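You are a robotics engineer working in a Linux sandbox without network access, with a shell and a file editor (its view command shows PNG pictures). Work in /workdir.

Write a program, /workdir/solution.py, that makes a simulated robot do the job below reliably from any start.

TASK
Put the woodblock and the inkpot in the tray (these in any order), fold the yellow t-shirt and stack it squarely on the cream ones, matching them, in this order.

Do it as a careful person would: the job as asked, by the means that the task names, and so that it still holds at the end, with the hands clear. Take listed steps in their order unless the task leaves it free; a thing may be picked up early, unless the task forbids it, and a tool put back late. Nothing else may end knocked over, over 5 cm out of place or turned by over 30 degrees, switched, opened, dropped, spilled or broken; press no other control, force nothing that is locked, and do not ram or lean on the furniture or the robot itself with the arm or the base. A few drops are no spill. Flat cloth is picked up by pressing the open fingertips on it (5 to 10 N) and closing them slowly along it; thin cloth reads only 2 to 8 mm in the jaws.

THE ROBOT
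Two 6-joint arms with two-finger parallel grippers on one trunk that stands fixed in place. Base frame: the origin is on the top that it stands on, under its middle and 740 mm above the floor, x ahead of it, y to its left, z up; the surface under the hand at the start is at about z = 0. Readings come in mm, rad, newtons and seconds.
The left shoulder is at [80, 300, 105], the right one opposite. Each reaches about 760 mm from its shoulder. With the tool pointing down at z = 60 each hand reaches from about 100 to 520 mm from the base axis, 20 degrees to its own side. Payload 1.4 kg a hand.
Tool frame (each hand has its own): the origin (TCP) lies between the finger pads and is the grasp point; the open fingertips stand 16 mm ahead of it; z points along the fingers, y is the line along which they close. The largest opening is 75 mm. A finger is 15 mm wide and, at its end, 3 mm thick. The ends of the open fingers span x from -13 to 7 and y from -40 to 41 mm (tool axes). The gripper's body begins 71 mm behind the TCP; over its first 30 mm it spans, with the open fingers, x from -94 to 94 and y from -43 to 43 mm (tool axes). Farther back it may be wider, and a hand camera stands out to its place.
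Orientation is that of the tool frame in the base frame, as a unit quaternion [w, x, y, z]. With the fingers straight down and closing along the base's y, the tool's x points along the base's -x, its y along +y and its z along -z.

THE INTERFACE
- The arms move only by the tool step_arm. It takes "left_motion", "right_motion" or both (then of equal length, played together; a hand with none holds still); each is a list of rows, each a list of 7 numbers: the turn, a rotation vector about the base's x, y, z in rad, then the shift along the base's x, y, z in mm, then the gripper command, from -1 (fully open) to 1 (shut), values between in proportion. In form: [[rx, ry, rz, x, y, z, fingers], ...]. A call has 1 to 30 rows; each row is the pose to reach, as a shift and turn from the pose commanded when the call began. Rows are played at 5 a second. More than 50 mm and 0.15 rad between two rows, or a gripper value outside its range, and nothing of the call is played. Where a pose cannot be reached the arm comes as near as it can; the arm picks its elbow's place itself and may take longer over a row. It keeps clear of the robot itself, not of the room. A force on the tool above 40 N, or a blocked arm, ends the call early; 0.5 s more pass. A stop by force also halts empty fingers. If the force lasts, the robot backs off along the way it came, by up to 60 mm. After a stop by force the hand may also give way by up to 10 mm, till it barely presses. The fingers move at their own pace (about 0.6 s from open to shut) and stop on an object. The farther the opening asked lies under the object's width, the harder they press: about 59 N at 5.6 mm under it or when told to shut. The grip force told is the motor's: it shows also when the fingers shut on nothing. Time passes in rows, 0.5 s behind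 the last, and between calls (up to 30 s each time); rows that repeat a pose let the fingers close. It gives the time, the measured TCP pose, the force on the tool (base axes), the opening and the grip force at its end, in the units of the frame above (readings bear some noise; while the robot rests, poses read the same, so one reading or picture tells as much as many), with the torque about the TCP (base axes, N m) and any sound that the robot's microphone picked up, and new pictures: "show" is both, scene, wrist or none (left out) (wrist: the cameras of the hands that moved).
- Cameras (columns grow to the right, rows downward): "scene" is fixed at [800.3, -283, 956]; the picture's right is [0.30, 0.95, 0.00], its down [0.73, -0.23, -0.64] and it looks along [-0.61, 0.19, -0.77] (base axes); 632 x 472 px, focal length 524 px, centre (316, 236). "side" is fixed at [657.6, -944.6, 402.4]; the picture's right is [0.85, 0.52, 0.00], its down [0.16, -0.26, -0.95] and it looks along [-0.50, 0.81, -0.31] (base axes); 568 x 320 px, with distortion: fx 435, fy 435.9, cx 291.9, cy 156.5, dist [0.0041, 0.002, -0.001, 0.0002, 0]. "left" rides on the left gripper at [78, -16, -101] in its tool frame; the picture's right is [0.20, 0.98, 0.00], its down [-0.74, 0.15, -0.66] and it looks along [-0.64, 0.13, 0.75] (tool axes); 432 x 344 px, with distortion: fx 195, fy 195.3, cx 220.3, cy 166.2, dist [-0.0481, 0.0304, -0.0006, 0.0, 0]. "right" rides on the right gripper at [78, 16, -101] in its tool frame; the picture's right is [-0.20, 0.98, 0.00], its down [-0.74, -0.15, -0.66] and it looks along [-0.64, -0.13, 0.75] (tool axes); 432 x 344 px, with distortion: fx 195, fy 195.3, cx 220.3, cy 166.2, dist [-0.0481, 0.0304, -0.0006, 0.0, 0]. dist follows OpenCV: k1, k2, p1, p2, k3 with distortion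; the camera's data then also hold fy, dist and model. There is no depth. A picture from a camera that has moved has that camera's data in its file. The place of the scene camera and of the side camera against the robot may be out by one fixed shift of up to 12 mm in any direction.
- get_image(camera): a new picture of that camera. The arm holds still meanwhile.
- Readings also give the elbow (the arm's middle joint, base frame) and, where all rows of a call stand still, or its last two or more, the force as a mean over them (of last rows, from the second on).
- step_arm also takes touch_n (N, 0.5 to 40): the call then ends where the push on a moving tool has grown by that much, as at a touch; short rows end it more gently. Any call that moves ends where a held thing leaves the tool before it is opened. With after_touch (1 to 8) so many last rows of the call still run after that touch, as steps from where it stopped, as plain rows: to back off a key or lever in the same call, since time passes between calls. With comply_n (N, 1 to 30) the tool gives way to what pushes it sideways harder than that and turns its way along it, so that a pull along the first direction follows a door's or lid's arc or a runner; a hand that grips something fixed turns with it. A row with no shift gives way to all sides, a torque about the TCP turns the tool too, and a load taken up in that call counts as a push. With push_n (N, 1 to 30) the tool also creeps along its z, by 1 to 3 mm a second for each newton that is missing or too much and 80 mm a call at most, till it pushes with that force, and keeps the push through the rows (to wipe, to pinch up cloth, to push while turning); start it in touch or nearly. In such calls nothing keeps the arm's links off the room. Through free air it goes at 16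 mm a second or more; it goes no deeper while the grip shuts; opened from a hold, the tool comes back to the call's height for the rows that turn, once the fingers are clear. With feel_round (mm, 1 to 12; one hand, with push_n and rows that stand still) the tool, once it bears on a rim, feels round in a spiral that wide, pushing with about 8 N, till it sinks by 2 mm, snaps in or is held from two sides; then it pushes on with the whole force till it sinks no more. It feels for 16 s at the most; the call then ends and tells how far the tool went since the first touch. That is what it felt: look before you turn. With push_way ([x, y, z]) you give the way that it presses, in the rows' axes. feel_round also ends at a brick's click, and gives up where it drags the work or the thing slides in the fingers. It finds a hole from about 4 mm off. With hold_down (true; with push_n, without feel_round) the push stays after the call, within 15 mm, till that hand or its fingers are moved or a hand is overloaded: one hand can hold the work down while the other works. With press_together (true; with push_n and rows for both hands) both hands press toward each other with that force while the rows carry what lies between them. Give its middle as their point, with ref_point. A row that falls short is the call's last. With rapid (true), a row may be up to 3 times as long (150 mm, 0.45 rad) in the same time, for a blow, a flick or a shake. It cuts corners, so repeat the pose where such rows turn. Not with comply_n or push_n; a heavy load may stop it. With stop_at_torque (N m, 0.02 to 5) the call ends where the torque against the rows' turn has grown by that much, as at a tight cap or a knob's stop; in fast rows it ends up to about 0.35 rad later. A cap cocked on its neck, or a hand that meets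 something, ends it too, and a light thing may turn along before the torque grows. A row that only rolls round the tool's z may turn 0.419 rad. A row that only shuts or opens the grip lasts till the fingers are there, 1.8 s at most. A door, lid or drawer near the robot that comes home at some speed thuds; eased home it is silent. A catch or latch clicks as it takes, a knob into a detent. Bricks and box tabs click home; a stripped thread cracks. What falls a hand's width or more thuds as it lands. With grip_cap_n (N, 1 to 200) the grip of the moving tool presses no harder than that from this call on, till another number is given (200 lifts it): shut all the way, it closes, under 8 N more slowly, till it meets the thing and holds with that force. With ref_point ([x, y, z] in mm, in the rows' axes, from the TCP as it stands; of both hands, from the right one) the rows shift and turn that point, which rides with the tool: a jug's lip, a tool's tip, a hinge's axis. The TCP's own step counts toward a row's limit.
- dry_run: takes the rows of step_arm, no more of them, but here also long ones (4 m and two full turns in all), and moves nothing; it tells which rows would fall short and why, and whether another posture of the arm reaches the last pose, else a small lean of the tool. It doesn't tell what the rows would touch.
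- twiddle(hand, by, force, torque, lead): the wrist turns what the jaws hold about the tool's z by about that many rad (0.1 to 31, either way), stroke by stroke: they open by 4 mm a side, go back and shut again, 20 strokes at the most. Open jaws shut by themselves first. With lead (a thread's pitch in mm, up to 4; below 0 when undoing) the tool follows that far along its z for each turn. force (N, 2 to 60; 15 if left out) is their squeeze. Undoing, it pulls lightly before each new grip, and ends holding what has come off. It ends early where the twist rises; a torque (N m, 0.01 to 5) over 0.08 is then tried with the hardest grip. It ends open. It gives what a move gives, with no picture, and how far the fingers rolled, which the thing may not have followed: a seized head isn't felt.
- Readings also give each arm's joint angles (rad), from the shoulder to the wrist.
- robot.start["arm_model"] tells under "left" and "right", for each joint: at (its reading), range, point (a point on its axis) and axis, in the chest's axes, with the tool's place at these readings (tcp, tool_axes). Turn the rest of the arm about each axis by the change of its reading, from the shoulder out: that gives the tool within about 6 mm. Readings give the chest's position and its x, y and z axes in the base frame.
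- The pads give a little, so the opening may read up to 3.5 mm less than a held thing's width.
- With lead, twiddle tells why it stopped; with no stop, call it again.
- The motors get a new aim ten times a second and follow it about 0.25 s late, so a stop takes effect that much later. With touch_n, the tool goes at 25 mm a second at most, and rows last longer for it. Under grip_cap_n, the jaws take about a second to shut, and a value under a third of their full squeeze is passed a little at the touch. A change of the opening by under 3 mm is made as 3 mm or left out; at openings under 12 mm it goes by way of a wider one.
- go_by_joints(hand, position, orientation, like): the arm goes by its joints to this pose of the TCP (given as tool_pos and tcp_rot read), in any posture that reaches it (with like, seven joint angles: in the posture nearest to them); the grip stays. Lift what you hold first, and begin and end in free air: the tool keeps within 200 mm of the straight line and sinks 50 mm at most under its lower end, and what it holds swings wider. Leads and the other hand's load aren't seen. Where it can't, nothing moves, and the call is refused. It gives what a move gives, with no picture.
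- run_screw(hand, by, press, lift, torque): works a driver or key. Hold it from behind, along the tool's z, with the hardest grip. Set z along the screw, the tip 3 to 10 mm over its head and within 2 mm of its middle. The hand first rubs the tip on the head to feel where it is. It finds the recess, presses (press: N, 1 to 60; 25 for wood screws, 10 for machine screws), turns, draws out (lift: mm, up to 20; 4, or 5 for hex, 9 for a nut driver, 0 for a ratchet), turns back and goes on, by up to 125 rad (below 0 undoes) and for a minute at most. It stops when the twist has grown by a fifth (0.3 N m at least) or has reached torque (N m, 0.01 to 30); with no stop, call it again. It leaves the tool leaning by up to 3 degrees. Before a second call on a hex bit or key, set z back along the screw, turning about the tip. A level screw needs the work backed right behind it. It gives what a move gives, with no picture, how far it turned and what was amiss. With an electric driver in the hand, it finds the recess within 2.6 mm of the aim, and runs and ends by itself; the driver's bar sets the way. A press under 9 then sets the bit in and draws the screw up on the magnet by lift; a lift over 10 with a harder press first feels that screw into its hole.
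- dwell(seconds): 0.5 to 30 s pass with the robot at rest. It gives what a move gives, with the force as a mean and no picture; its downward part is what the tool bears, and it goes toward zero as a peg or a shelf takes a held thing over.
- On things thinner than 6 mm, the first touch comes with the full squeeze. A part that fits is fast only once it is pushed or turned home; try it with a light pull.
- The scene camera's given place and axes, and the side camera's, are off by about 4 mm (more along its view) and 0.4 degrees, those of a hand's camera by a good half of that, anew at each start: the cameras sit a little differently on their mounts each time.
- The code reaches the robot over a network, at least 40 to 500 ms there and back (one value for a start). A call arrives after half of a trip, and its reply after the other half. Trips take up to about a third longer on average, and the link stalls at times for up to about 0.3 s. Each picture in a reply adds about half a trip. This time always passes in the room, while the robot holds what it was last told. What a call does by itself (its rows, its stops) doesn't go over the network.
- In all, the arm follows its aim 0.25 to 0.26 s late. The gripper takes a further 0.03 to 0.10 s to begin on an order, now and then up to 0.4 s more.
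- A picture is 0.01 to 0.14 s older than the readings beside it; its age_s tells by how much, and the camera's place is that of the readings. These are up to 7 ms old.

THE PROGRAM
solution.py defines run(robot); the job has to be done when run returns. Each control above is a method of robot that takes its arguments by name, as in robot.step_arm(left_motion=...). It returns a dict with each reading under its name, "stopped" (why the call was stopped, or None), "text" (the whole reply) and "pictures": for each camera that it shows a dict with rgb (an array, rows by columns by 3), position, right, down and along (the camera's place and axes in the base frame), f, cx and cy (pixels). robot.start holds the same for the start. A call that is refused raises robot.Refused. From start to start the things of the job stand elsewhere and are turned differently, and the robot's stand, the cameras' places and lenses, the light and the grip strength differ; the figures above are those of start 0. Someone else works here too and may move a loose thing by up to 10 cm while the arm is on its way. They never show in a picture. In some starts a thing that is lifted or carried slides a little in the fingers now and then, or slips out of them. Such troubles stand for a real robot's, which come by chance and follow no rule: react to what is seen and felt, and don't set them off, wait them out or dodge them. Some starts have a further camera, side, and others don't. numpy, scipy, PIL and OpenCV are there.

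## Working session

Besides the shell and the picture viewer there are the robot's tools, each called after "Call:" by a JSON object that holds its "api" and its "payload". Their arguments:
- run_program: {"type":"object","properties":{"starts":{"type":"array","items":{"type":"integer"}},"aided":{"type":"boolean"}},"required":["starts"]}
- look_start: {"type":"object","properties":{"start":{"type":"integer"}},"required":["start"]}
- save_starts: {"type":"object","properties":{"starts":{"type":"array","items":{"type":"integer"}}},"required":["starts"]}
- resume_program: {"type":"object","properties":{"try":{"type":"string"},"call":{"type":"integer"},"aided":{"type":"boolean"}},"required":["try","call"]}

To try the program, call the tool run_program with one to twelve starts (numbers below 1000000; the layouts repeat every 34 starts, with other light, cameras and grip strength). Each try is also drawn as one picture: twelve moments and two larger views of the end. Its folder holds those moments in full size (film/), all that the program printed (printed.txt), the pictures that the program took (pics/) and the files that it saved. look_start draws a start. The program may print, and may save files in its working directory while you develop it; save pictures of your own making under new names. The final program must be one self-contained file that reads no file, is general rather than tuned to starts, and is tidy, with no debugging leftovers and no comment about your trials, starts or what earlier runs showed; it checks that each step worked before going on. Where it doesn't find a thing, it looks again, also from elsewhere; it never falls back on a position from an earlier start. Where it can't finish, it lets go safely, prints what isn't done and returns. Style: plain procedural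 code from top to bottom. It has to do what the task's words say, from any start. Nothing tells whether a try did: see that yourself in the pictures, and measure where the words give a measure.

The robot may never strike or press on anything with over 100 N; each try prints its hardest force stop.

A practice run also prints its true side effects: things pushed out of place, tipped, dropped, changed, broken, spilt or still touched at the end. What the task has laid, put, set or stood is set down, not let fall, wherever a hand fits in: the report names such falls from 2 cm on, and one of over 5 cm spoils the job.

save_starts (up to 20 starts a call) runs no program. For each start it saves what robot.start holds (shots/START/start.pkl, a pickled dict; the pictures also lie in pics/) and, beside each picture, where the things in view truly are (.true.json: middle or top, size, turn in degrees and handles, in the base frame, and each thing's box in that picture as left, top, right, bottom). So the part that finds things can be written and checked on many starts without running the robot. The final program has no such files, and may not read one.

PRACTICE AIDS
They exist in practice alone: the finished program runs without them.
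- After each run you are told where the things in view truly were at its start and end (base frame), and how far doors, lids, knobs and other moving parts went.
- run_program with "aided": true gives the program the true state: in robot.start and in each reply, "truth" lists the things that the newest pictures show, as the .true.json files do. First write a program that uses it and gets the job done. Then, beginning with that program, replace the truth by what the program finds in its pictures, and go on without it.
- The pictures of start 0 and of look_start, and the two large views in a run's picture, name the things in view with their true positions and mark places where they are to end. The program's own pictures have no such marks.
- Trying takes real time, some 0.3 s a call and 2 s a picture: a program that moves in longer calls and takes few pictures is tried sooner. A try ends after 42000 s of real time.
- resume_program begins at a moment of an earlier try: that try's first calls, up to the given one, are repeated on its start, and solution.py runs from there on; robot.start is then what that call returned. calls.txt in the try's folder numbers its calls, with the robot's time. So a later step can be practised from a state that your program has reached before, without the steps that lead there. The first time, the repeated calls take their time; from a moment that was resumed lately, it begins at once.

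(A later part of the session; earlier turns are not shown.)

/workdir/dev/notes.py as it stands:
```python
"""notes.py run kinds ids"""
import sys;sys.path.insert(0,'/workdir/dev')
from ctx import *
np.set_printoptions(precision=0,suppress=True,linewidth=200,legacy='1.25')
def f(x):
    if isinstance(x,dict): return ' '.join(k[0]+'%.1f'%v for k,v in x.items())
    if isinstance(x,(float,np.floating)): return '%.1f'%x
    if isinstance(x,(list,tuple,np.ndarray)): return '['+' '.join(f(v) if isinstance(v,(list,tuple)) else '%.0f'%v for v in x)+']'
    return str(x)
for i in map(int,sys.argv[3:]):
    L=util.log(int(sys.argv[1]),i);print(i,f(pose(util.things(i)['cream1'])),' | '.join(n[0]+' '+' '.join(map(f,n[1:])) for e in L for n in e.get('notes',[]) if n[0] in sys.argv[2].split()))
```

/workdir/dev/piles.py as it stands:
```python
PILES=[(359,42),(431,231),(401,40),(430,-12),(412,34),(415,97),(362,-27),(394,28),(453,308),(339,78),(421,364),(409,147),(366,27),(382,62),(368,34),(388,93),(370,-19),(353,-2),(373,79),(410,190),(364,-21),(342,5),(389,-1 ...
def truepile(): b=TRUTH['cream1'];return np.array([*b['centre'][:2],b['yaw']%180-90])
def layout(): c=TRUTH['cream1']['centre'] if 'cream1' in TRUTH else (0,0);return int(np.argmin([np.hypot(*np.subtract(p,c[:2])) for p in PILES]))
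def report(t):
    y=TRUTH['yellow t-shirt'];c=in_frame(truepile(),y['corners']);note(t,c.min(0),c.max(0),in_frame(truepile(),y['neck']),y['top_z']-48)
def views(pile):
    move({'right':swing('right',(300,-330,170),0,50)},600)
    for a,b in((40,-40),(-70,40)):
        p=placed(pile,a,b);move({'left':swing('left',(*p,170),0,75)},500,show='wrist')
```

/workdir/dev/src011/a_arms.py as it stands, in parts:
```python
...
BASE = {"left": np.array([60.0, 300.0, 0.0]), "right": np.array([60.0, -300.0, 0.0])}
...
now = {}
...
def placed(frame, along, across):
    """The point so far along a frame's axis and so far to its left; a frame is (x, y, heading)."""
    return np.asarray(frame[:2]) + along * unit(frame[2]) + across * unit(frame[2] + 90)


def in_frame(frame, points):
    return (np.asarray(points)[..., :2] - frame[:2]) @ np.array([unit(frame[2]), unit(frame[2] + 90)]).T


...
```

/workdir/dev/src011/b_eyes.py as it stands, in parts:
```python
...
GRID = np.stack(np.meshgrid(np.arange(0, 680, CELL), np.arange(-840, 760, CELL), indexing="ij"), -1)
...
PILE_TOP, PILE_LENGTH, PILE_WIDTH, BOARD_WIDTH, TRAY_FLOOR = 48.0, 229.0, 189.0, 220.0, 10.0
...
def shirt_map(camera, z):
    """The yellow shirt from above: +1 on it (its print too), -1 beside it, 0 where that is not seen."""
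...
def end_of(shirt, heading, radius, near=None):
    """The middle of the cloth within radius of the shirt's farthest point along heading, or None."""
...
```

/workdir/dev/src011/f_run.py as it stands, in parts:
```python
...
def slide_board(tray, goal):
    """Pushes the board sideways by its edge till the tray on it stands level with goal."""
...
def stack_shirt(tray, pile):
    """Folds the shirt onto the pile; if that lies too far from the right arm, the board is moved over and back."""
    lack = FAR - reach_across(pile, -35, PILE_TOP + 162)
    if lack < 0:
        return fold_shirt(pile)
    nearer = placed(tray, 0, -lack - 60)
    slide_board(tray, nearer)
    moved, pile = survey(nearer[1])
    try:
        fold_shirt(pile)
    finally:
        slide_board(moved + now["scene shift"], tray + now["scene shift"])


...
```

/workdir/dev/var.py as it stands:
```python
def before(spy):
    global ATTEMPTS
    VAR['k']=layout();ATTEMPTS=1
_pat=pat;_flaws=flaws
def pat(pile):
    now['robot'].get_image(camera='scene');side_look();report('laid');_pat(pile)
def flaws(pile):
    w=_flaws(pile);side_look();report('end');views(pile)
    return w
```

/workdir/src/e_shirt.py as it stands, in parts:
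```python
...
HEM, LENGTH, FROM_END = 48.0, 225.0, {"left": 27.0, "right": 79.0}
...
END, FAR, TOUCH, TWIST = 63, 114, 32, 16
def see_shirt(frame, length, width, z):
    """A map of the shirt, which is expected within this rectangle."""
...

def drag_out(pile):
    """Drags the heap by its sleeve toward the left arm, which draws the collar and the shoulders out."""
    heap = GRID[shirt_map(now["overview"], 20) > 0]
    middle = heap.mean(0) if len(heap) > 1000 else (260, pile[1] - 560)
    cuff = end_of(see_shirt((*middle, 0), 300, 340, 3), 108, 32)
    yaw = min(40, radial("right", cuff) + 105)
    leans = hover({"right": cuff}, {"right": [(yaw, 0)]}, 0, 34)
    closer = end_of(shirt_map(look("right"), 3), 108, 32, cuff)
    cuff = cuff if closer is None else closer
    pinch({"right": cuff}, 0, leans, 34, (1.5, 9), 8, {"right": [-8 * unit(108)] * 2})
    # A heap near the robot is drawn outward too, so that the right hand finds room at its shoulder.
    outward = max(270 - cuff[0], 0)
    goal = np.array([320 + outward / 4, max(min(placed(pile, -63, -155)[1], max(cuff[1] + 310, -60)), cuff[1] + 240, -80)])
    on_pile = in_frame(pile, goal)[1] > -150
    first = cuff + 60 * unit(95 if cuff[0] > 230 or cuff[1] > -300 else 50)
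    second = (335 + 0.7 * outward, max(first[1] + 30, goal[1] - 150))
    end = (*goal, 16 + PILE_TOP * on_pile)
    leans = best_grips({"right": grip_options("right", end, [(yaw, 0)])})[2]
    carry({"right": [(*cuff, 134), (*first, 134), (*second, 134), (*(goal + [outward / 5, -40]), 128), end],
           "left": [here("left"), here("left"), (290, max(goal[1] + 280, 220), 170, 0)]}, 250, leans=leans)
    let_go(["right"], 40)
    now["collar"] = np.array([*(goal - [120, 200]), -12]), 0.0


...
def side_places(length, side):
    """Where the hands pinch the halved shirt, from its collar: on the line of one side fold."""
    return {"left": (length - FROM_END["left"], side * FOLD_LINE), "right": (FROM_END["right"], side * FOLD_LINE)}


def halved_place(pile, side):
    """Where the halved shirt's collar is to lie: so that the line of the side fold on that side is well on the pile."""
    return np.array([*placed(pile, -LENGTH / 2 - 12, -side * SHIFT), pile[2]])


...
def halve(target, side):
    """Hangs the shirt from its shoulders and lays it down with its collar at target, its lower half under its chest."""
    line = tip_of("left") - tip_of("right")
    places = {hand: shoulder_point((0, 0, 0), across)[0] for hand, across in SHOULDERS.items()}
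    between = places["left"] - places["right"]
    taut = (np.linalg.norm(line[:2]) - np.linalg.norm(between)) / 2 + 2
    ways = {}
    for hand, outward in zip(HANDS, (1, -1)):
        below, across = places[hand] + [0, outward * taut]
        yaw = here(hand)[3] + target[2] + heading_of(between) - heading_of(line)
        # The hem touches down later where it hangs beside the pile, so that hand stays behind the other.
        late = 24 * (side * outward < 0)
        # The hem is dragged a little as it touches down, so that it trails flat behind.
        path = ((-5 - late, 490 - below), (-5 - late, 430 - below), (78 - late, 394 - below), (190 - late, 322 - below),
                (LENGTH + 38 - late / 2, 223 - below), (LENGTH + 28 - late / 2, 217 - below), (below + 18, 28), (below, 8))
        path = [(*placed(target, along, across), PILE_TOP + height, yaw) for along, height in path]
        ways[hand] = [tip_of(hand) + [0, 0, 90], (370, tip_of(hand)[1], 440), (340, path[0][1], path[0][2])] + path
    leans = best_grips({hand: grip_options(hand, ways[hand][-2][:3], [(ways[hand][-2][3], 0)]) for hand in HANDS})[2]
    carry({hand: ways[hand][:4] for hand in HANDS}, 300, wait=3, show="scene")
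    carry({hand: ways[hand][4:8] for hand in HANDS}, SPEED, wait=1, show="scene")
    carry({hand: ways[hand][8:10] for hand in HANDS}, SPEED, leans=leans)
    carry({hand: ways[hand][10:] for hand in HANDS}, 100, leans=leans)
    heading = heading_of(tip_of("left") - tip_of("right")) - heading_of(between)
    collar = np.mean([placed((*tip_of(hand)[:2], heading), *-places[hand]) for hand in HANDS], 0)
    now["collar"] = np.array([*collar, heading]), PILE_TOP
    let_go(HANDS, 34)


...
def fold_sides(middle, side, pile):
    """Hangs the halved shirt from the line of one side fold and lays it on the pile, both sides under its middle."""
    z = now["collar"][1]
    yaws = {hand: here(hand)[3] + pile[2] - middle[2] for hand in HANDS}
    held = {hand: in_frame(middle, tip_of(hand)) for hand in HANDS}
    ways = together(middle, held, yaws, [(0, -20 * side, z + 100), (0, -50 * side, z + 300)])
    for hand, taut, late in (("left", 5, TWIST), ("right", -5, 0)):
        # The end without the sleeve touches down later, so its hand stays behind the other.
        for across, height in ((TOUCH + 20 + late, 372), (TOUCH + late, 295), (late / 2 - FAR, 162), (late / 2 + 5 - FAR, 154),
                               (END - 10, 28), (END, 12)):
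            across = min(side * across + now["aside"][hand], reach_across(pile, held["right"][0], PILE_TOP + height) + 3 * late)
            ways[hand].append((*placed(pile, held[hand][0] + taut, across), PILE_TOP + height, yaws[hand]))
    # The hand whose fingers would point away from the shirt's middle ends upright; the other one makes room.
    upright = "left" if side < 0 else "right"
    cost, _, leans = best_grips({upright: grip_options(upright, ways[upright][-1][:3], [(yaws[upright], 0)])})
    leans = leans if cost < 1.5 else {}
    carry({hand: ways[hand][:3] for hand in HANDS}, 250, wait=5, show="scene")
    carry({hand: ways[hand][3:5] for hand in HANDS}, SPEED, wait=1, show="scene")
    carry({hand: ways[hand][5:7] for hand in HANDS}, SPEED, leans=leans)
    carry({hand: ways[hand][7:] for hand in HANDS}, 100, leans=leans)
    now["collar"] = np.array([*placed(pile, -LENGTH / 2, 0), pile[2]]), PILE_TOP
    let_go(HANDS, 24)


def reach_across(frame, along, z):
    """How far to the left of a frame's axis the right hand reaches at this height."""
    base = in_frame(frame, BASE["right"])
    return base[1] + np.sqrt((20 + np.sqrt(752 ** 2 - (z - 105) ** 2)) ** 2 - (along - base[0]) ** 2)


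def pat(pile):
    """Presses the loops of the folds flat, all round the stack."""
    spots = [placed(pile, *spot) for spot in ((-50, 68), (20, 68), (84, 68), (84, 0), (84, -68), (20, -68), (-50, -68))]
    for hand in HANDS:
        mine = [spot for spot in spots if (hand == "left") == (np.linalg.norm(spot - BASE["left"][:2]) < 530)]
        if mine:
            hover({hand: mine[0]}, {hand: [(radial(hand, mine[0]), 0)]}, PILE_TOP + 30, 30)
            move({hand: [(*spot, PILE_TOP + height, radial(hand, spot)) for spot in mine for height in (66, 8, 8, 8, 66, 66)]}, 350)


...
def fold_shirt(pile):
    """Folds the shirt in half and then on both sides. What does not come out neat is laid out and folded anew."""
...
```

```bash
cd /workdir && python3 - <<'E'
p='src/e_shirt.py';s=open(p).read()
s=s.replace('''def drag_out(pile):
    """Drags the heap by its sleeve toward the left arm, which draws the collar and the shoulders out."""
    heap = GRID[shirt_map(now["overview"], 20) > 0]
    middle = heap.mean(0) if len(heap) > 1000 else (260, pile[1] - 560)
    cuff = end_of(see_shirt((*middle, 0), 300, 340, 3), 108, 32)
''','''def find_cuff(pile):
    """The end of the sleeve that lies toward the left arm."""
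    heap = GRID[shirt_map(now["overview"], 20) > 0]
    middle = heap.mean(0) if len(heap) > 1000 else (260, pile[1] - 560)
    return end_of(see_shirt((*middle, 0), 300, 340, 3), 108, 32)


def drag_out(pile):
    """Drags the heap by its sleeve toward the left arm, which draws the collar and the shoulders out."""
    cuff = find_cuff(pile)
''')
s=s.replace('''        path = ((-5 - late, 490 - below), (-5 - late, 430 - below), (78 - late, 394 - below), (190 - late, 322 - below),''','''        first = max(-5 - late, reach(target - [0, 0, 90], hand, -across, 210))
        path = ((first, 490 - below), (first, 430 - below), (max(78 - late, first + 45), 394 - below), (190 - late, 322 - below),''')
a=s.index('def reach_across');b=s.index('def pat(')
s=s[:a]+'''def reach(frame, hand, along, radius):
    """How far to the left of a frame's axis, so far along it, a hand is at this radius from its arm's base."""
    base = in_frame(frame, BASE[hand])
    return base[1] + np.sqrt(max(radius ** 2 - (along - base[0]) ** 2, 0))


'''+s[b:]
s=s.replace('''            across = min(side * across + now["aside"][hand], reach_across(pile, held["right"][0], PILE_TOP + height) + 3 * late)
''','''            across = side * across + now["aside"][hand]
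''')
open(p,'w').write(s)
p='src/f_run.py';s=open(p).read()
a=s.index('    lack = FAR -');b=s.index('    slide_board(tray, nearer)')
s=s[:a]+'''    along, across = in_frame(pile, placed(halved_place(pile, -1), *side_places(LENGTH, -1)["right"]))
    lack = across - reach(pile, "right", along, 495)
    if lack < 35:
        return fold_shirt(pile)
    room = -in_frame(tray, find_cuff(pile))[1] - BOARD_WIDTH / 2 - 165
    nearer = placed(tray, 0, -min(lack, room, 230))
'''+s[b:]
open(p,'w').write(s)
E
dev/build.sh dev/spy.py dev/piles.py dev/var.py
S='SET="find_collar=lambda s,g,d,h,b:(1,g);inside_edge=lambda s,p,i,n,d:p;flaws=lambda p:[]"'; time N="costs target slid" NOCLOTH=1 dev/pair.sh "$S" "8 10 29 1 19 11" "$S" "23 24 5 31 17 6"
```

```text
1142 solution.py
start 8 time 129.9 calls 59 cpu 14.7 {('fold_sides.carry', 'gap'): 13, ('fold_sides.let_go', 'gap'): 8} 
('slid', -145.57035914516172, array([0. , 0.7])) ('costs', {-1: 3.8358567796796588, 1: 19.952165767022755}) ('target', array([318.9, 193.4,   0. ]), 48.0, -1) ('slid', 146.2655776937274, array([ 0.3, -0.8]))
start 10 time 130.7 calls 59 cpu 13.8 {('halve.carry', 'left', 'jump'): 0.67, ('fold_sides.let_go', 'gap'): 14} 
('slid', -181.72001563352353, array([0.8, 0.8])) ('costs', {-1: 3.004583226790746, 1: 20.73727408489073}) ('target', array([327.8, 203. ,   7. ]), 48.0, -1) ('slid', 182.5043758925102, array([ 1.1, -1.3]))
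start 29 time 138.7 calls 61 cpu 15.4 {('fold_sides.carry', 'gap'): 12, ('fold_sides.let_go', 'gap'): 4} 
('slid', -230.00000000000003, array([ 0.5, -1.9])) ('costs', {-1: 5.1869013604494025, 1: 20.239325299148796}) ('target', array([341.4, 178.5,   0. ]), 48.0, -1) ('slid', 228.12012771212105, array([0.6, 2. ]))
start 1 time 132.7 calls 59 cpu 15.5 {('fold_sides.let_go', 'gap'): 14} 
('slid', -84.05384265466951, array([-0.7, -0.3])) ('costs', {-1: 1.038285278270804, 1: 119.34224107392035}) ('target', array([294.4, 227.5, -20. ]), 48.0, -1) ('slid', 83.74783945076067, array([-0.3,  0.8]))
   strain {('halve.carry', 'r'): 2.6}
start 19 time 129.9 calls 59 cpu 14.3 {} 
('slid', -52.280663542983966, array([-0.1,  1.3])) ('costs', {-1: 1.0992781037469936, 1: 11.058059212322679}) ('target', array([272.5, 173.2,   0. ]), 48.0, -1) ('slid', 53.6175841874717, array([ 0.2, -0.6]))
start 11 time 113.9 calls 49 cpu 12.7 {} 
('costs', {-1: 0.7213072024372236, 1: 7.043408459043978}) ('target', array([260.5, 134.3,  20. ]), 48.0, -1)
start 23 time 105.9 calls 47 cpu 12.1 {('take_side.clear_view', 'right', 'jump'): 0.65, ('fold_sides.carry', 'gap'): 12, ('fold_sides.let_go', 'gap'): 7} 
('costs', {-1: 1.5883149339196825, 1: 11.942004344366179}) ('target', array([329.3, 183. , -10. ]), 48.0, -1)
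start 24 time 103.9 calls 47 cpu 11.9 {('fold_sides.let_go', 'gap'): 14} 
('costs', {-1: 0.8416958021922359, 1: 4.9111967379106325}) ('target', array([263. , 117.1,   7. ]), 48.0, -1)
   strain {('halve.carry', 'l'): 2.6}
start 5 time 103.9 calls 47 cpu 12.4 {} 
('costs', {-1: 1.6808332478096042, 1: 7.448888284852857}) ('target', array([281.4, 130.4,   0. ]), 48.0, -1)
   strain {('halve.carry', 'l'): 2.9}
start 31 time 115.5 calls 50 cpu 13.3 {} 
('costs', {-1: 0.4893074422430774, 1: 0.8295475788186131}) ('target', array([220.4,  80.1,  20. ]), 48.0, -1)
   strain {('halve.carry', 'l'): 2.7}
start 17 time 104.3 calls 47 cpu 12.0 {} 
('costs', {-1: 1.7851474613571807, 1: 0.4460894600112636}) ('target', array([235.3, -39.1,   0. ]), 48.0, 1)
   strain {('halve.carry', 'l'): 2.6}
start 6 time 108.9 calls 49 cpu 12.0 {} 
('costs', {-1: 4.783749385906569, 1: 1.1848047131657224}) ('target', array([221.3, -27.3, -16. ]), 48.0, 1)
real	1m29.883s
user	2m34.787s
sys	0m3.341s
```

```bash
cd /workdir && sed -i 's|BOARD_WIDTH / 2 - 165|BOARD_WIDTH / 2 - 150|' src/f_run.py && dev/build.sh dev/spy.py dev/piles.py dev/var.py && rm -rf dev/src012 && cp -r src dev/src012
```

```text
1142 solution.py
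```

Call:
{"api": "run_program", "payload": {"starts": [212,214,233,205,223,204,207,210,215,217,221,226], "aided": true}}

```text
start 212: the program ran to its end; ended at 157 s after 76 calls; force stops 0; side effects: none; picture: runs/012_start212/film.png
truly, at the start (base frame, mm): woodblock middle [487.0, 557.0, 10.0], turned -61.0 degrees; tray top [260.0, 307.0, 10.0], turned 90.0 degrees; inkpot middle [375.0, 519.0, 20.0], turned -121.0 degrees; yellow t-shirt middle [277.0, -207.0, 32.0], its own corners (two of the hem, then the upper outer ends) [[356.0, -217.0, 1.0], [283.0, -212.0, 1.0], [248.0, -100.0, 1.0], [316.0, -293.0, 1.0]], the middle of its top edge [200.0, -168.0, 5.0], 21% lying open; tray middle [260.0, 307.0, 17.0], turned 90.0 degrees; address label middle [265.0, 965.0, 75.0], turned 90.0 degrees; label feeder middle [239.0, 965.0, 38.0], turned 90.0 degrees; purple block middle [400.0, 905.0, 12.0], turned -178.0 degrees; stock board middle [389.0, 307.0, 3.0], turned 90.0 degrees; folded cream t-shirt middle [453.0, 308.0, 37.0], turned 90.0 degrees; folded cream t-shirt middle [446.0, 307.0, 16.0], turned 89.0 degrees
truly, at the end (base frame, mm): woodblock middle [267.0, 335.0, 20.0], turned -98.0 degrees; tray top [272.0, 306.0, 10.0], turned 85.0 degrees; inkpot middle [265.0, 262.0, 30.0], turned -160.0 degrees; yellow t-shirt middle [467.0, 299.0, 63.0], its own corners (two of the hem, then the upper outer ends) [[382.0, 262.0, 67.0], [370.0, 307.0, 49.0], [460.0, 319.0, 49.0], [483.0, 337.0, 73.0]], the middle of its top edge [379.0, 280.0, 77.0], 25% lying open; tray middle [272.0, 306.0, 17.0], turned 85.0 degrees; stock board middle [403.0, 295.0, 3.0], turned 83.0 degrees; folded cream t-shirt middle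 [467.0, 290.0, 37.0], turned 84.0 degrees; folded cream t-shirt middle [459.0, 294.0, 16.0], turned 83.0 degrees

start 214: the program ran to its end; ended at 194 s after 73 calls; force stops 0; side effects: none; picture: runs/012_start214/film.png
truly, at the start (base frame, mm): woodblock middle [496.0, 589.0, 10.0], turned -72.0 degrees; tray top [230.0, 336.0, 10.0], turned 98.0 degrees; inkpot middle [377.0, 566.0, 20.0], turned -113.0 degrees; yellow t-shirt middle [346.0, -192.0, 32.0], its own corners (two of the hem, then the upper outer ends) [[423.0, -173.0, 1.0], [353.0, -194.0, 1.0], [279.0, -103.0, 1.0], [413.0, -258.0, 1.0]], the middle of its top edge [259.0, -185.0, 5.0], 20% lying open; tray middle [230.0, 336.0, 17.0], turned 98.0 degrees; label feeder middle [239.0, 965.0, 38.0], turned 90.0 degrees; address label middle [265.0, 965.0, 75.0], turned 90.0 degrees; stock board middle [358.0, 354.0, 3.0], turned 98.0 degrees; purple block middle [400.0, 905.0, 12.0], turned -178.0 degrees; folded cream t-shirt middle [421.0, 364.0, 37.0], turned 98.0 degrees; folded cream t-shirt middle [412.0, 356.0, 16.0], turned 97.0 degrees
truly, at the end (base frame, mm): woodblock middle [241.0, 389.0, 20.0], turned -97.0 degrees; tray top [246.0, 348.0, 10.0], turned 90.0 degrees; inkpot middle [239.0, 307.0, 30.0], turned -142.0 degrees; yellow t-shirt middle [451.0, 369.0, 62.0], its own corners (two of the hem, then the upper outer ends) [[365.0, 305.0, 51.0], [374.0, 359.0, 52.0], [439.0, 363.0, 49.0], [494.0, 374.0, 60.0]], the middle of its top edge [370.0, 359.0, 59.0], 26% lying open; tray middle [246.0, 348.0, 17.0], turned 90.0 degrees; stock board middle [376.0, 350.0, 3.0], turned 90.0 degrees; folded cream t-shirt middle [438.0, 357.0,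 37.0], turned 88.0 degrees; folded cream t-shirt middle [432.0, 354.0, 16.0], turned 88.0 degrees
The shirt is not neat yet: its size is not that of the pile.
Stopped: the shirt does not come out neat. Not done: fold and stack the shirt.

start 233: the program ran to its end; ended at 187 s after 81 calls; force stops 0; side effects: none; picture: runs/012_start233/film.png
truly, at the start (base frame, mm): woodblock middle [465.0, 569.0, 10.0], turned -88.0 degrees; tray top [270.0, 366.0, 10.0], turned 92.0 degrees; inkpot middle [375.0, 552.0, 20.0], turned -92.0 degrees; yellow t-shirt middle [346.0, -286.0, 32.0], its own corners (two of the hem, then the upper outer ends) [[422.0, -264.0, 1.0], [353.0, -288.0, 1.0], [277.0, -200.0, 1.0], [416.0, -349.0, 1.0]], the middle of its top edge [260.0, -282.0, 5.0], 21% lying open; tray middle [270.0, 366.0, 17.0], turned 92.0 degrees; stock board middle [400.0, 371.0, 3.0], turned 92.0 degrees; address label middle [265.0, 965.0, 75.0], turned 90.0 degrees; label feeder middle [239.0, 965.0, 38.0], turned 90.0 degrees; purple block middle [400.0, 905.0, 12.0], turned -178.0 degrees; folded cream t-shirt middle [463.0, 376.0, 37.0], turned 93.0 degrees; folded cream t-shirt middle [453.0, 372.0, 16.0], turned 92.0 degrees; slip stone middle [206.0, 735.0, -304.0], turned 95.0 degrees
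truly, at the end (base frame, mm): woodblock middle [276.0, 400.0, 20.0], turned 178.0 degrees; tray top [281.0, 358.0, 10.0], turned 88.0 degrees; inkpot middle [281.0, 322.0, 30.0], turned -129.0 degrees; yellow t-shirt middle [523.0, 357.0, 43.0], its own corners (two of the hem, then the upper outer ends) [[544.0, 413.0, 59.0], [621.0, 331.0, -58.0], [423.0, 343.0, 49.0], [553.0, 340.0, 41.0]], the middle of its top edge [417.0, 352.0, 64.0], 29% lying open; tray middle [281.0, 358.0, 17.0], turned 88.0 degrees; folded cream t-shirt middle [440.0, 364.0, 37.0], turned 87.0 degrees; stock board middle [411.0, 353.0, 3.0], turned 88.0 degrees; folded cream t-shirt middle [450.0, 358.0, 16.0], turned 87.0 degrees
The shirt is not neat yet: its size is not that of the pile, its edges are not those of the pile, it is not square.
Stopped: the shirt does not come out neat. Not done: fold and stack the shirt.

start 205: the program ran to its end; ended at 172 s after 75 calls; force stops 0; side effects: shirt board is still touched; picture: runs/012_start205/film.png
truly, at the start (base frame, mm): woodblock middle [525.0, 487.0, 10.0], turned -99.0 degrees; tray top [247.0, 291.0, 10.0], turned 71.0 degrees; inkpot middle [369.0, 470.0, 20.0], turned -79.0 degrees; yellow t-shirt middle [354.0, -316.0, 32.0], its own corners (two of the hem, then the upper outer ends) [[433.0, -307.0, 1.0], [361.0, -319.0, 1.0], [300.0, -219.0, 1.0], [413.0, -390.0, 1.0]], the middle of its top edge [270.0, -297.0, 5.0], 20% lying open; address label middle [265.0, 915.0, 75.0], turned 90.0 degrees; purple block middle [400.0, 855.0, 12.0], turned -178.0 degrees; label feeder middle [239.0, 915.0, 38.0], turned 90.0 degrees; tray middle [247.0, 291.0, 17.0], turned 71.0 degrees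; stock board middle [370.0, 249.0, 3.0], turned 71.0 degrees; folded cream t-shirt middle [431.0, 231.0, 37.0], turned 72.0 degrees; folded cream t-shirt middle [425.0, 232.0, 16.0], turned 71.0 degrees
truly, at the end (base frame, mm): woodblock middle [267.0, 335.0, 20.0], turned -15.0 degrees; tray top [249.0, 298.0, 10.0], turned 73.0 degrees; inkpot middle [236.0, 259.0, 30.0], turned -124.0 degrees; yellow t-shirt middle [444.0, 237.0, 60.0], its own corners (two of the hem, then the upper outer ends) [[371.0, 245.0, 50.0], [355.0, 272.0, 49.0], [433.0, 240.0, 56.0], [445.0, 276.0, 63.0]], the middle of its top edge [356.0, 256.0, 62.0], 26% lying open; stock board middle [373.0, 260.0, 3.0], turned 73.0 degrees; folded cream t-shirt middle [429.0, 245.0, 16.0], turned 72.0 degrees; folded cream t-shirt middle [436.0, 243.0, 37.0], turned 73.0 degrees; tray middle [249.0, 298.0, 17.0], turned 73.0 degrees
truly, parts that move: door lever turns from 0 (shut) to 40 (open) degrees: -0 at the start, -0 to -0 on the way, -0 at the end
STOP take_side.hover None ['right hand out of reach, approached as far as the arm can: row 8 (row 8: the arm would meet the other arm; short by 11.0']
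STOP take_side.pinch None ['right hand out of reach, approached as far as the arm can: row 1 (row 1: the arm would meet the other arm; short by 14.0']
STOP take_side.let_go None ['right hand out of reach, approached as far as the arm can: row 4 (row 4: the arm would meet the other arm; short by 27.0']
STOP take_side.pinch None ['right hand out of reach, approached as far as the arm can: row 1 (row 1: the arm would meet the other arm; short by 14.0']
STOP take_side.let_go None ['right hand out of reach, approached as far as the arm can: row 4 (row 4: the arm would meet the other arm; short by 27.0']
Stopped: -1.0010666666666665 is not a number from -1 to 1. Not done: fold and stack the shirt.

start 223: the program ran to its end; ended at 151 s after 59 calls; force stops 0; side effects: none; picture: runs/012_start223/film.png
truly, at the start (base frame, mm): woodblock middle [524.0, 440.0, 10.0], turned -121.0 degrees; tray top [218.0, 206.0, 10.0], turned 85.0 degrees; inkpot middle [429.0, 446.0, 20.0], turned -101.0 degrees; yellow t-shirt middle [312.0, -372.0, 32.0], its own corners (two of the hem, then the upper outer ends) [[391.0, -367.0, 1.0], [319.0, -376.0, 1.0], [262.0, -274.0, 1.0], [368.0, -449.0, 1.0]], the middle of its top edge [228.0, -351.0, 5.0], 21% lying open; purple block middle [400.0, 805.0, 12.0], turned -178.0 degrees; address label middle [265.0, 865.0, 75.0], turned 90.0 degrees; label feeder middle [239.0, 865.0, 38.0], turned 90.0 degrees; tray middle [218.0, 206.0, 17.0], turned 85.0 degrees; stock board middle [347.0, 194.0, 3.0], turned 85.0 degrees; folded cream t-shirt middle [410.0, 190.0, 37.0], turned 85.0 degrees; folded cream t-shirt middle [403.0, 194.0, 16.0], turned 84.0 degrees
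truly, at the end (base frame, mm): woodblock middle [216.0, 248.0, 20.0], turned -180.0 degrees; tray top [218.0, 206.0, 10.0], turned 85.0 degrees; inkpot middle [220.0, 167.0, 30.0], turned -122.0 degrees; yellow t-shirt middle [450.0, 176.0, 64.0], its own corners (two of the hem, then the upper outer ends) [[465.0, 154.0, 66.0], [443.0, 94.0, 49.0], [408.0, 181.0, 49.0], [473.0, 218.0, 67.0]], the middle of its top edge [337.0, 175.0, 49.0], 22% lying open; folded cream t-shirt middle [403.0, 177.0, 37.0], turned 91.0 degrees; stock board middle [347.0, 194.0, 3.0], turned 85.0 degrees; folded cream t-shirt middle [396.0, 177.0, 16.0], turned 89.0 degrees; tray middle [218.0, 206.0, 17.0], turned 85.0 degrees
STOP take_side.pinch stopped in row 5 (left hand): the held thing left the tool; the commanded pose is now the measured one []
The shirt is not neat yet: its size is not that of the pile, its edges are not those of the pile.
Stopped: the shirt does not come out neat. Not done: fold and stack the shirt.

start 204: the program ran to its end; ended at 135 s after 61 calls; force stops 0; side effects: none; picture: runs/012_start204/film.png
truly, at the start (base frame, mm): woodblock middle [477.0, 329.0, 10.0], turned -90.0 degrees; tray top [166.0, 48.0, 10.0], turned 88.0 degrees; inkpot middle [363.0, 303.0, 20.0], turned -81.0 degrees; yellow t-shirt middle [266.0, -548.0, 32.0], its own corners (two of the hem, then the upper outer ends) [[344.0, -561.0, 1.0], [272.0, -554.0, 1.0], [239.0, -441.0, 1.0], [303.0, -635.0, 1.0]], the middle of its top edge [189.0, -509.0, 5.0], 20% lying open; folded cream t-shirt middle [359.0, 42.0, 37.0], turned 88.0 degrees; folded cream t-shirt middle [352.0, 43.0, 16.0], turned 87.0 degrees; stock board middle [296.0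, 43.0, 3.0], turned 88.0 degrees; tray middle [166.0, 48.0, 17.0], turned 88.0 degrees; purple block middle [350.0, 655.0, 12.0], turned -178.0 degrees
truly, at the end (base frame, mm): woodblock middle [171.0, 77.0, 20.0], turned 179.0 degrees; tray top [166.0, 48.0, 10.0], turned 87.0 degrees; inkpot middle [164.0, 1.0, 30.0], turned -83.0 degrees; yellow t-shirt middle [402.0, 23.0, 60.0], its own corners (two of the hem, then the upper outer ends) [[333.0, 17.0, 53.0], [428.0, 0.0, 53.0], [379.0, 15.0, 59.0], [410.0, 38.0, 49.0]], the middle of its top edge [381.0, -55.0, 63.0], 23% lying open; folded cream t-shirt middle [359.0, 43.0, 37.0], turned 85.0 degrees; stock board middle [296.0, 43.0, 3.0], turned 87.0 degrees; folded cream t-shirt middle [353.0, 43.0, 16.0], turned 87.0 degrees; tray middle [166.0, 48.0, 17.0], turned 87.0 degrees
The shirt is not neat yet: its size is not that of the pile, its edges are not those of the pile.
Stopped: the shirt does not come out neat. Not done: fold and stack the shirt.

start 207: the program ran to its end; ended at 155 s after 59 calls; force stops 0; side effects: none; picture: runs/012_start207/film.png
truly, at the start (base frame, mm): woodblock middle [469.0, 236.0, 10.0], turned -113.0 degrees; tray top [239.0, 18.0, 10.0], turned 80.0 degrees; inkpot middle [377.0, 233.0, 20.0], turned -76.0 degrees; yellow t-shirt middle [362.0, -516.0, 32.0], its own corners (two of the hem, then the upper outer ends) [[441.0, -526.0, 1.0], [368.0, -521.0, 1.0], [332.0, -409.0, 1.0], [402.0, -601.0, 1.0]], the middle of its top edge [284.0, -478.0, 5.0], 21% lying open; folded cream t-shirt middle [430.0, -12.0, 37.0], turned 81.0 degrees; folded cream t-shirt middle [423.0, -6.0, 16.0], turned 80.0 degrees; stock board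 middle [367.0, -4.0, 3.0], turned 80.0 degrees; purple block middle [400.0, 605.0, 12.0], turned -178.0 degrees; tray middle [239.0, 18.0, 17.0], turned 80.0 degrees; address label middle [265.0, 665.0, 75.0], turned 90.0 degrees; label feeder middle [239.0, 665.0, 38.0], turned 90.0 degrees
truly, at the end (base frame, mm): woodblock middle [240.0, 58.0, 20.0], turned 172.0 degrees; tray top [239.0, 18.0, 10.0], turned 80.0 degrees; inkpot middle [233.0, -18.0, 30.0], turned -75.0 degrees; yellow t-shirt middle [441.0, -24.0, 58.0], its own corners (two of the hem, then the upper outer ends) [[336.0, -32.0, 49.0], [389.0, 42.0, 55.0], [393.0, -42.0, 54.0], [457.0, 2.0, 49.0]], the middle of its top edge [354.0, -3.0, 53.0], 30% lying open; folded cream t-shirt middle [430.0, -12.0, 37.0], turned 81.0 degrees; stock board middle [367.0, -4.0, 3.0], turned 80.0 degrees; folded cream t-shirt middle [424.0, -6.0, 16.0], turned 80.0 degrees; tray middle [239.0, 18.0, 17.0], turned 80.0 degrees

start 210: the program ran to its end; ended at 153 s after 68 calls; force stops 0; side effects: none; picture: runs/012_start210/film.png
truly, at the start (base frame, mm): woodblock middle [462.0, 216.0, 10.0], turned -93.0 degrees; tray top [172.0, 13.0, 10.0], turned 78.0 degrees; inkpot middle [306.0, 204.0, 20.0], turned -97.0 degrees; yellow t-shirt middle [183.0, -599.0, 32.0], its own corners (two of the hem, then the upper outer ends) [[258.0, -624.0, 1.0], [187.0, -605.0, 1.0], [175.0, -488.0, 1.0], [204.0, -691.0, 1.0]], the middle of its top edge [114.0, -546.0, 5.0], 21% lying open; purple block middle [350.0, 555.0, 12.0], turned -178.0 degrees; folded cream t-shirt middle [362.0, -27.0, 37.0], turned 78.0 degrees; folded cream t-shirt middle [355.0, -22.0, 16.0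], turned 77.0 degrees; stock board middle [299.0, -15.0, 3.0], turned 78.0 degrees; address label middle [215.0, 615.0, 75.0], turned 90.0 degrees; tray middle [172.0, 13.0, 17.0], turned 78.0 degrees; label feeder middle [189.0, 615.0, 38.0], turned 90.0 degrees
truly, at the end (base frame, mm): woodblock middle [176.0, 63.0, 20.0], turned 167.0 degrees; inkpot middle [166.0, -23.0, 30.0], turned -88.0 degrees; yellow t-shirt middle [375.0, -31.0, 58.0], its own corners (two of the hem, then the upper outer ends) [[295.0, 4.0, 49.0], [296.0, 13.0, 49.0], [379.0, -23.0, 59.0], [401.0, -19.0, 49.0]], the middle of its top edge [269.0, -28.0, 55.0], 30% lying open; folded cream t-shirt middle [362.0, -27.0, 37.0], turned 78.0 degrees; stock board middle [299.0, -15.0, 3.0], turned 78.0 degrees; folded cream t-shirt middle [355.0, -22.0, 16.0], turned 77.0 degrees; tray middle [172.0, 13.0, 17.0], turned 78.0 degrees
truly, parts that move: door lever turns from 0 (shut) to 40 (open) degrees: -0 at the start, -0 to -0 on the way, -0 at the end
STOP take_side.pinch stopped in row 5 (right hand): the held thing left the tool; the commanded pose is now the measured one []

start 215: the program ran to its end; ended at 169 s after 70 calls; force stops 0; side effects: none; picture: runs/012_start215/film.png
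truly, at the start (base frame, mm): woodblock middle [469.0, 356.0, 10.0], turned -86.0 degrees; tray top [221.0, 102.0, 10.0], turned 103.0 degrees; inkpot middle [405.0, 384.0, 20.0], turned -80.0 degrees; yellow t-shirt middle [277.0, -409.0, 32.0], its own corners (two of the hem, then the upper outer ends) [[356.0, -404.0, 1.0], [284.0, -413.0, 1.0], [227.0, -311.0, 1.0], [332.0, -486.0, 1.0]], the middle of its top edge [193.0, -387.0, 5.0], 21% lying open; folded cream t-shirt middle [409.0, 147.0, 37.0], turned 103.0 degrees; folded cream t-shirt middle [401.0, 139.0, 16.0], turned 102.0 degrees; stock board middle [348.0, 131.0, 3.0], turned 103.0 degrees; tray middle [221.0, 102.0, 17.0], turned 103.0 degrees; purple block middle [400.0, 705.0, 12.0], turned -178.0 degrees
truly, at the end (base frame, mm): woodblock middle [217.0, 150.0, 20.0], turned -170.0 degrees; tray top [224.0, 116.0, 10.0], turned 99.0 degrees; inkpot middle [233.0, 75.0, 30.0], turned -86.0 degrees; yellow t-shirt middle [427.0, 154.0, 63.0], its own corners (two of the hem, then the upper outer ends) [[370.0, 102.0, 58.0], [358.0, 98.0, 49.0], [394.0, 139.0, 54.0], [476.0, 193.0, 67.0]], the middle of its top edge [343.0, 140.0, 71.0], 24% lying open; tray middle [224.0, 116.0, 17.0], turned 99.0 degrees; folded cream t-shirt middle [415.0, 146.0, 37.0], turned 100.0 degrees; stock board middle [353.0, 135.0, 3.0], turned 99.0 degrees; folded cream t-shirt middle [406.0, 138.0, 16.0], turned 98.0 degrees; address label middle [265.0, 765.0, 75.0], turned 90.0 degrees; purple block middle [400.0, 705.0, 12.0], turned -178.0 degrees; label feeder middle [239.0, 765.0, 38.0], turned 90.0 degrees

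start 217: the program ran to its end; ended at 137 s after 62 calls; force stops 0; side effects: none; picture: runs/012_start217/film.png
truly, at the start (base frame, mm): woodblock middle [413.0, 340.0, 10.0], turned -105.0 degrees; tray top [188.0, 64.0, 10.0], turned 89.0 degrees; inkpot middle [325.0, 303.0, 20.0], turned -126.0 degrees; yellow t-shirt middle [320.0, -493.0, 32.0], its own corners (two of the hem, then the upper outer ends) [[398.0, -508.0, 1.0], [325.0, -499.0, 1.0], [296.0, -385.0, 1.0], [354.0, -581.0, 1.0]], the middle of its top edge [244.0, -451.0, 5.0], 20% lying open; folded cream t-shirt middle [382.0, 62.0, 37.0], turned 89.0 degrees; folded cream t-shirt middle [374.0, 62.0, 16.0], turned 88.0 degrees; stock board middle [318.0, 61.0, 3.0], turned 89.0 degrees; tray middle [188.0, 64.0, 17.0], turned 89.0 degrees; purple block middle [350.0, 655.0, 12.0], turned -178.0 degrees
truly, at the end (base frame, mm): woodblock middle [191.0, 101.0, 20.0], turned 179.0 degrees; tray top [188.0, 64.0, 10.0], turned 89.0 degrees; inkpot middle [186.0, 23.0, 30.0], turned -128.0 degrees; yellow t-shirt middle [405.0, 54.0, 64.0], its own corners (two of the hem, then the upper outer ends) [[311.0, 90.0, 61.0], [381.0, -15.0, 49.0], [361.0, 56.0, 50.0], [448.0, 91.0, 68.0]], the middle of its top edge [299.0, 47.0, 69.0], 23% lying open; folded cream t-shirt middle [383.0, 60.0, 37.0], turned 89.0 degrees; stock board middle [318.0, 61.0, 3.0], turned 89.0 degrees; folded cream t-shirt middle [375.0, 61.0, 16.0], turned 88.0 degrees; tray middle [188.0, 64.0, 17.0], turned 89.0 degrees
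The shirt is not neat yet: its size is not that of the pile.
Stopped: the shirt does not come out neat. Not done: fold and stack the shirt.

start 221: the program ran to its end; ended at 131 s after 58 calls; force stops 0; side effects: none; picture: runs/012_start221/film.png
truly, at the start (base frame, mm): woodblock middle [423.0, 232.0, 10.0], turned -113.0 degrees; tray top [160.0, -8.0, 10.0], turned 91.0 degrees; inkpot middle [297.0, 261.0, 20.0], turned -77.0 degrees; yellow t-shirt middle [195.0, -592.0, 32.0], its own corners (two of the hem, then the upper outer ends) [[272.0, -612.0, 1.0], [200.0, -598.0, 1.0], [179.0, -483.0, 1.0], [223.0, -682.0, 1.0]], the middle of its top edge [123.0, -544.0, 5.0], 21% lying open; folded cream t-shirt middle [353.0, -2.0, 37.0], turned 92.0 degrees; folded cream t-shirt middle [344.0, -4.0, 16.0], turned 90.0 degrees; stock board middle [290.0, -5.0, 3.0], turned 91.0 degrees; purple block middle [300.0, 605.0, 12.0], turned -178.0 degrees; tray middle [160.0, -8.0, 17.0], turned 91.0 degrees; address label middle [165.0, 665.0, 75.0], turned 90.0 degrees
truly, at the end (base frame, mm): woodblock middle [158.0, 34.0, 20.0], turned -178.0 degrees; tray top [160.0, -8.0, 10.0], turned 91.0 degrees; inkpot middle [162.0, -45.0, 30.0], turned -66.0 degrees; yellow t-shirt middle [367.0, -7.0, 60.0], its own corners (two of the hem, then the upper outer ends) [[320.0, 32.0, 49.0], [254.0, 51.0, 50.0], [351.0, -33.0, 62.0], [367.0, 17.0, 49.0]], the middle of its top edge [258.0, -13.0, 53.0], 28% lying open; folded cream t-shirt middle [353.0, -3.0, 37.0], turned 91.0 degrees; stock board middle [290.0, -5.0, 3.0], turned 91.0 degrees; folded cream t-shirt middle [345.0, -4.0, 16.0], turned 90.0 degrees; tray middle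 [160.0, -8.0, 17.0], turned 91.0 degrees

start 226: the program ran to its end; ended at 145 s after 60 calls; force stops 0; side effects: none; picture: runs/012_start226/film.png
truly, at the start (base frame, mm): woodblock middle [478.0, 219.0, 10.0], turned -89.0 degrees; tray top [202.0, 34.0, 10.0], turned 75.0 degrees; inkpot middle [326.0, 237.0, 20.0], turned -102.0 degrees; yellow t-shirt middle [189.0, -551.0, 32.0], its own corners (two of the hem, then the upper outer ends) [[267.0, -567.0, 1.0], [194.0, -557.0, 1.0], [166.0, -443.0, 1.0], [223.0, -639.0, 1.0]], the middle of its top edge [113.0, -509.0, 5.0], 21% lying open; purple block middle [350.0, 555.0, 12.0], turned -178.0 degrees; folded cream t-shirt middle [389.0, -15.0, 37.0], turned 75.0 degrees; folded cream t-shirt middle [383.0, -12.0, 16.0], turned 74.0 degrees; stock board middle [327.0, 0.0, 3.0], turned 75.0 degrees; tray middle [202.0, 34.0, 17.0], turned 75.0 degrees; address label middle [215.0, 615.0, 75.0], turned 90.0 degrees; label feeder middle [189.0, 615.0, 38.0], turned 90.0 degrees
truly, at the end (base frame, mm): woodblock middle [203.0, 73.0, 20.0], turned -14.0 degrees; tray top [202.0, 34.0, 10.0], turned 75.0 degrees; inkpot middle [189.0, -3.0, 30.0], turned -101.0 degrees; yellow t-shirt middle [401.0, -38.0, 61.0], its own corners (two of the hem, then the upper outer ends) [[353.0, 20.0, 49.0], [300.0, 13.0, 49.0], [377.0, -64.0, 60.0], [392.0, -19.0, 49.0]], the middle of its top edge [295.0, -1.0, 54.0], 27% lying open; folded cream t-shirt middle [389.0, -15.0, 37.0], turned 75.0 degrees; stock board middle [327.0, 0.0, 3.0], turned 75.0 degrees; folded cream t-shirt middle [383.0, -12.0, 16.0], turned 74.0 degrees; tray middle [202.0, 34.0, 17.0], turned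 75.0 degrees
```

```bash
cd /workdir; python3 dev/t17.py 012 h 212 214 233 205 223 204 207 210 215 217 221 226; python3 dev/notes.py 012 "held lengths laid end slid" 212 214 233 205 223 204 207 210 215 217 221 226; python3 dev/t10.py 012 204 207 210 221
```

```text
212 s-1 z48 hang L[-25. 112. 436.] R[  -9. -122.  433.] hem [  49. -102.   50.] [-20. 143.  49.] nk [-54.   9. 412.] turn [248. 187.] [262. 185.] end [ 40. 111.] [  49. -124.] | hem [  48. -103.    5.] [ 18. 100. -46.] nk [18. -0.  7.] top 22 [196. 194. 194.]
214 s-1 z48 hang L[-17. 117. 430.] R[ -13. -123.  429.] hem [  -4. -115.   50.] [35. 84. 80.] nk [-39.   3. 393.] turn [240. 187.] [258. 180.] end [ 39. 111.] [  50. -129.] | hem [  25. -112.    0.] [ 65. 113. -47.] nk [27. -8.  9.] top 35 [194. 192. 188.]
233 s-1 z48 hang L[-31. 117. 428.] R[ -14. -132.  429.] hem [ 41. -48.  63.] [-39. 181. 176.] nk [-58.  -5. 382.] turn [248. 189.] [262. 184.] end [ 39. 116.] [  45. -132.] | hem [ 71. -57.   1.] [216. 133. -47.] nk [ 10. -10.   1.] top 30 [260. 258. 254.]
205 s-1 z48 hang L[-34. 118. 431.] R[ -13. -128.  429.] hem [ 73. -76.  69.] [  9. 151.  54.] nk [-61.  -3. 423.] turn [250. 187.] [263. 188.] end [ 40. 113.] [  50. -126.] | hem [  60. -108.    1.] [ 73.  97. -47.] nk [22. -2.  6.] top 29 [214. 212. 210.]
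223 s-1 z48 hang L[-31. 121. 432.] R[ -10. -125.  429.] hem [ 28. -92.  25.] [  7. 169.  60.] nk [-50.  -6. 407.] turn [252. 189.] [260. 189.] end [ 41. 112.] [  50. -128.] | hem [  25. -101.    2.] [ 90. 109. -47.] nk [ 24. -20.   7.] top 33 [216. 210. 206.]
204 s1 z48 hang L[ -7. 125. 425.] R[ -32. -125.  437.] hem [  29. -104.   69.] [ 56. 187. 134.] nk [-75. -39. 337.] turn [262. 191.] [252. 181.] end [ 39. 116.] [  44. -130.] | hem [ 35. -57. -40.] [167. 142. -21.] nk [118. -25.   7.] top 35 [222. 218. 220.]
207 s1 z48 hang L[ -6. 111. 423.] R[ -31. -116.  431.] hem [  49. -141.   91.] [40. 84. 37.] nk [-51.  10. 374.] turn [262. 191.] [243. 183.] end [ 49. 108.] [  43. -124.] | hem [  61. -111.  -46.] [47. 81.  1.] nk [18.  1.  8.] top 33 [204. 196. 192.]
210 s1 z48 hang L[ -9. 115. 425.] R[  16. -114.  443.] hem [ 95. -78.  81.] [ 20. 115.  60.] nk [-29. -14. 407.] turn [260. 185.] [250. 176.] end [ 43. 110.] [  44. -123.] | hem [  87. -113.  -47.] [ 49. 126.   3.] nk [17. -9.  4.] top 39 [210. 208. 204.]
215 s-1 z48 hang L[  4. 105. 419.] R[  -7. -113.  433.] hem [  63. -131.   28.] [78. 52. 41.] nk [-16.  -7. 403.] turn [255. 192.] [259. 186.] end [ 40. 100.] [  50. -117.] | hem [  60. -118.    1.] [ 99.  84. -47.] nk [ 34. -18.   6.] top 37 [212. 202. 196.]
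217 s-1 z48 hang L[  1. 110. 426.] R[ -10. -122.  430.] hem [  70. -117.   42.] [58. 87. 59.] nk [-23. -15. 410.] turn [251. 186.] [264. 190.] end [ 41. 110.] [  48. -123.] | hem [  31. -109.    1.] [ 83. 120. -47.] nk [ 26. -28.   6.] top 34 [214. 212. 208.]
221 s1 z48 hang L[-10. 117. 424.] R[ -15. -116.  437.] hem [  57. -126.   83.] [35. 76. 39.] nk [-56.   6. 417.] turn [266. 194.] [247. 180.] end [ 42. 107.] [  43. -122.] | hem [ 101. -140.  -46.] [22. 81.  1.] nk [16.  5.  5.] top 28 [214. 206. 202.]
226 s1 z48 hang L[-11. 115. 418.] R[ -32. -124.  431.] hem [  74. -112.   76.] [38. 81. 48.] nk [-56.   0. 424.] turn [262. 192.] [254. 185.] end [ 40. 108.] [  43. -122.] | hem [ 108. -142.  -47.] [ 19. 108. -10.] nk [14.  3.  5.] top 30 [208. 200. 198.]
212 [453 308 0] slid -158.4 [3 -2] | held r2.6 | held l1.6 r2.2 | lengths [196 194 194] [325 191 1] | held l2.9 | held l2.9 | held l6.1 | held r4.8 | laid [-111 -65] [99 79] [-84 -19] 63.0 | end [-115 -80] [100 88] [-86 -19] 46.0 | slid 156.0 [-13 0]
214 [421 364 8] slid -182.5 [-10 3] | held r2.3 | held l2.3 r0.0 | held r2.1 | lengths [194 192 188] [320 209 17] | held l6.4 | held r6.8 | laid [-116 -72] [93 92] [-65 -3] 60.0 | end [-118 -63] [102 98] [-69 -0] 45.0 | slid 186.2 [-17 -12]
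233 [463 376 3] slid -230.0 [3 -13] | held r3.5 | held l2.7 r2.2 | lengths [260 258 254] [358 180 2] | held l1.9 | held l4.3 | held r3.5 | held r3.5 | held r4.9 | laid [-78 -102] [208 82] [-22 -17] 51.0 | end [-80 -91] [189 90] [-23 -13] 39.0 | slid 218.3 [-13 8]
205 [431 231 -18] slid -91.4 [-2 2] | held r3.0 | held l1.9 r2.2 | lengths [214 212 210] [305 215 -15] | held l7.8 | held r0.0 | held r0.0 | held r6.5 | laid [-101 -98] [103 80] [-78 -11] 50.0 | end [-101 -96] [105 81] [-80 -10] 37.0
223 [410 190 -5] held r2.0 | held l2.0 r2.0 | lengths [216 210 206] [298 237 -2] | held l6.0 | held r6.0 | laid [-91 -83] [138 66] [-69 -6] 55.0 | end [-89 -81] [139 67] [-66 -1] 51.0
204 [359 42 -2] held r2.6 | held l1.9 r2.2 | lengths [222 218 220] [236 -7 -1] | held l7.4 | held r0.0 | held r4.3 | laid [-47 -92] [129 67] [24 -90] 44.0 | end [-40 -97] [136 78] [30 -96] 38.0
207 [430 -12 -9] held r2.3 | held l3.2 r2.3 | lengths [204 196 192] [311 -40 -11] | held l4.9 | held r8.5 | laid [-104 -91] [118 81] [-76 0] 53.0 | end [-104 -92] [117 82] [-76 -3] 35.0
210 [362 -27 -12] held r2.9 | held l2.5 r2.5 | lengths [210 208 204] [225 -38 -12] | held l5.8 | held r4.7 | laid [-111 -93] [105 92] [-91 -18] 49.0 | end [-109 -95] [104 98] [-91 -20] 32.0
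215 [409 147 13] slid -40.4 [0 -18] | held r2.9 | held l2.0 r2.2 | lengths [212 202 196] [277 137 14] | held l5.2 | held r7.1 | laid [-104 -65] [107 78] [-72 3] 49.0 | end [-103 -69] [108 78] [-73 5] 39.0 | slid 22.1 [-6 -12]
217 [382 62 -1] held r3.2 | held l2.2 r2.2 | lengths [214 212 208] [251 107 0] | held l6.4 | held r4.2 | laid [-102 -73] [127 60] [-85 -15] 57.0 | end [-100 -79] [128 64] [-84 -14] 43.0
221 [353 -2 2] held r2.5 | held l1.8 r2.8 | lengths [214 206 202] [231 -49 2] | held l6.2 | held r6.9 | laid [-110 -88] [112 86] [-94 -6] 46.0 | end [-111 -92] [111 87] [-95 -8] 36.0
226 [389 -15 -15] held r2.2 | held l2.4 r2.2 | lengths [208 200 198] [249 -28 -15] | held l6.4 | held r5.1 | laid [-95 -93] [113 79] [-94 -6] 51.0 | end [-95 -100] [115 78] [-94 -11] 37.0
```

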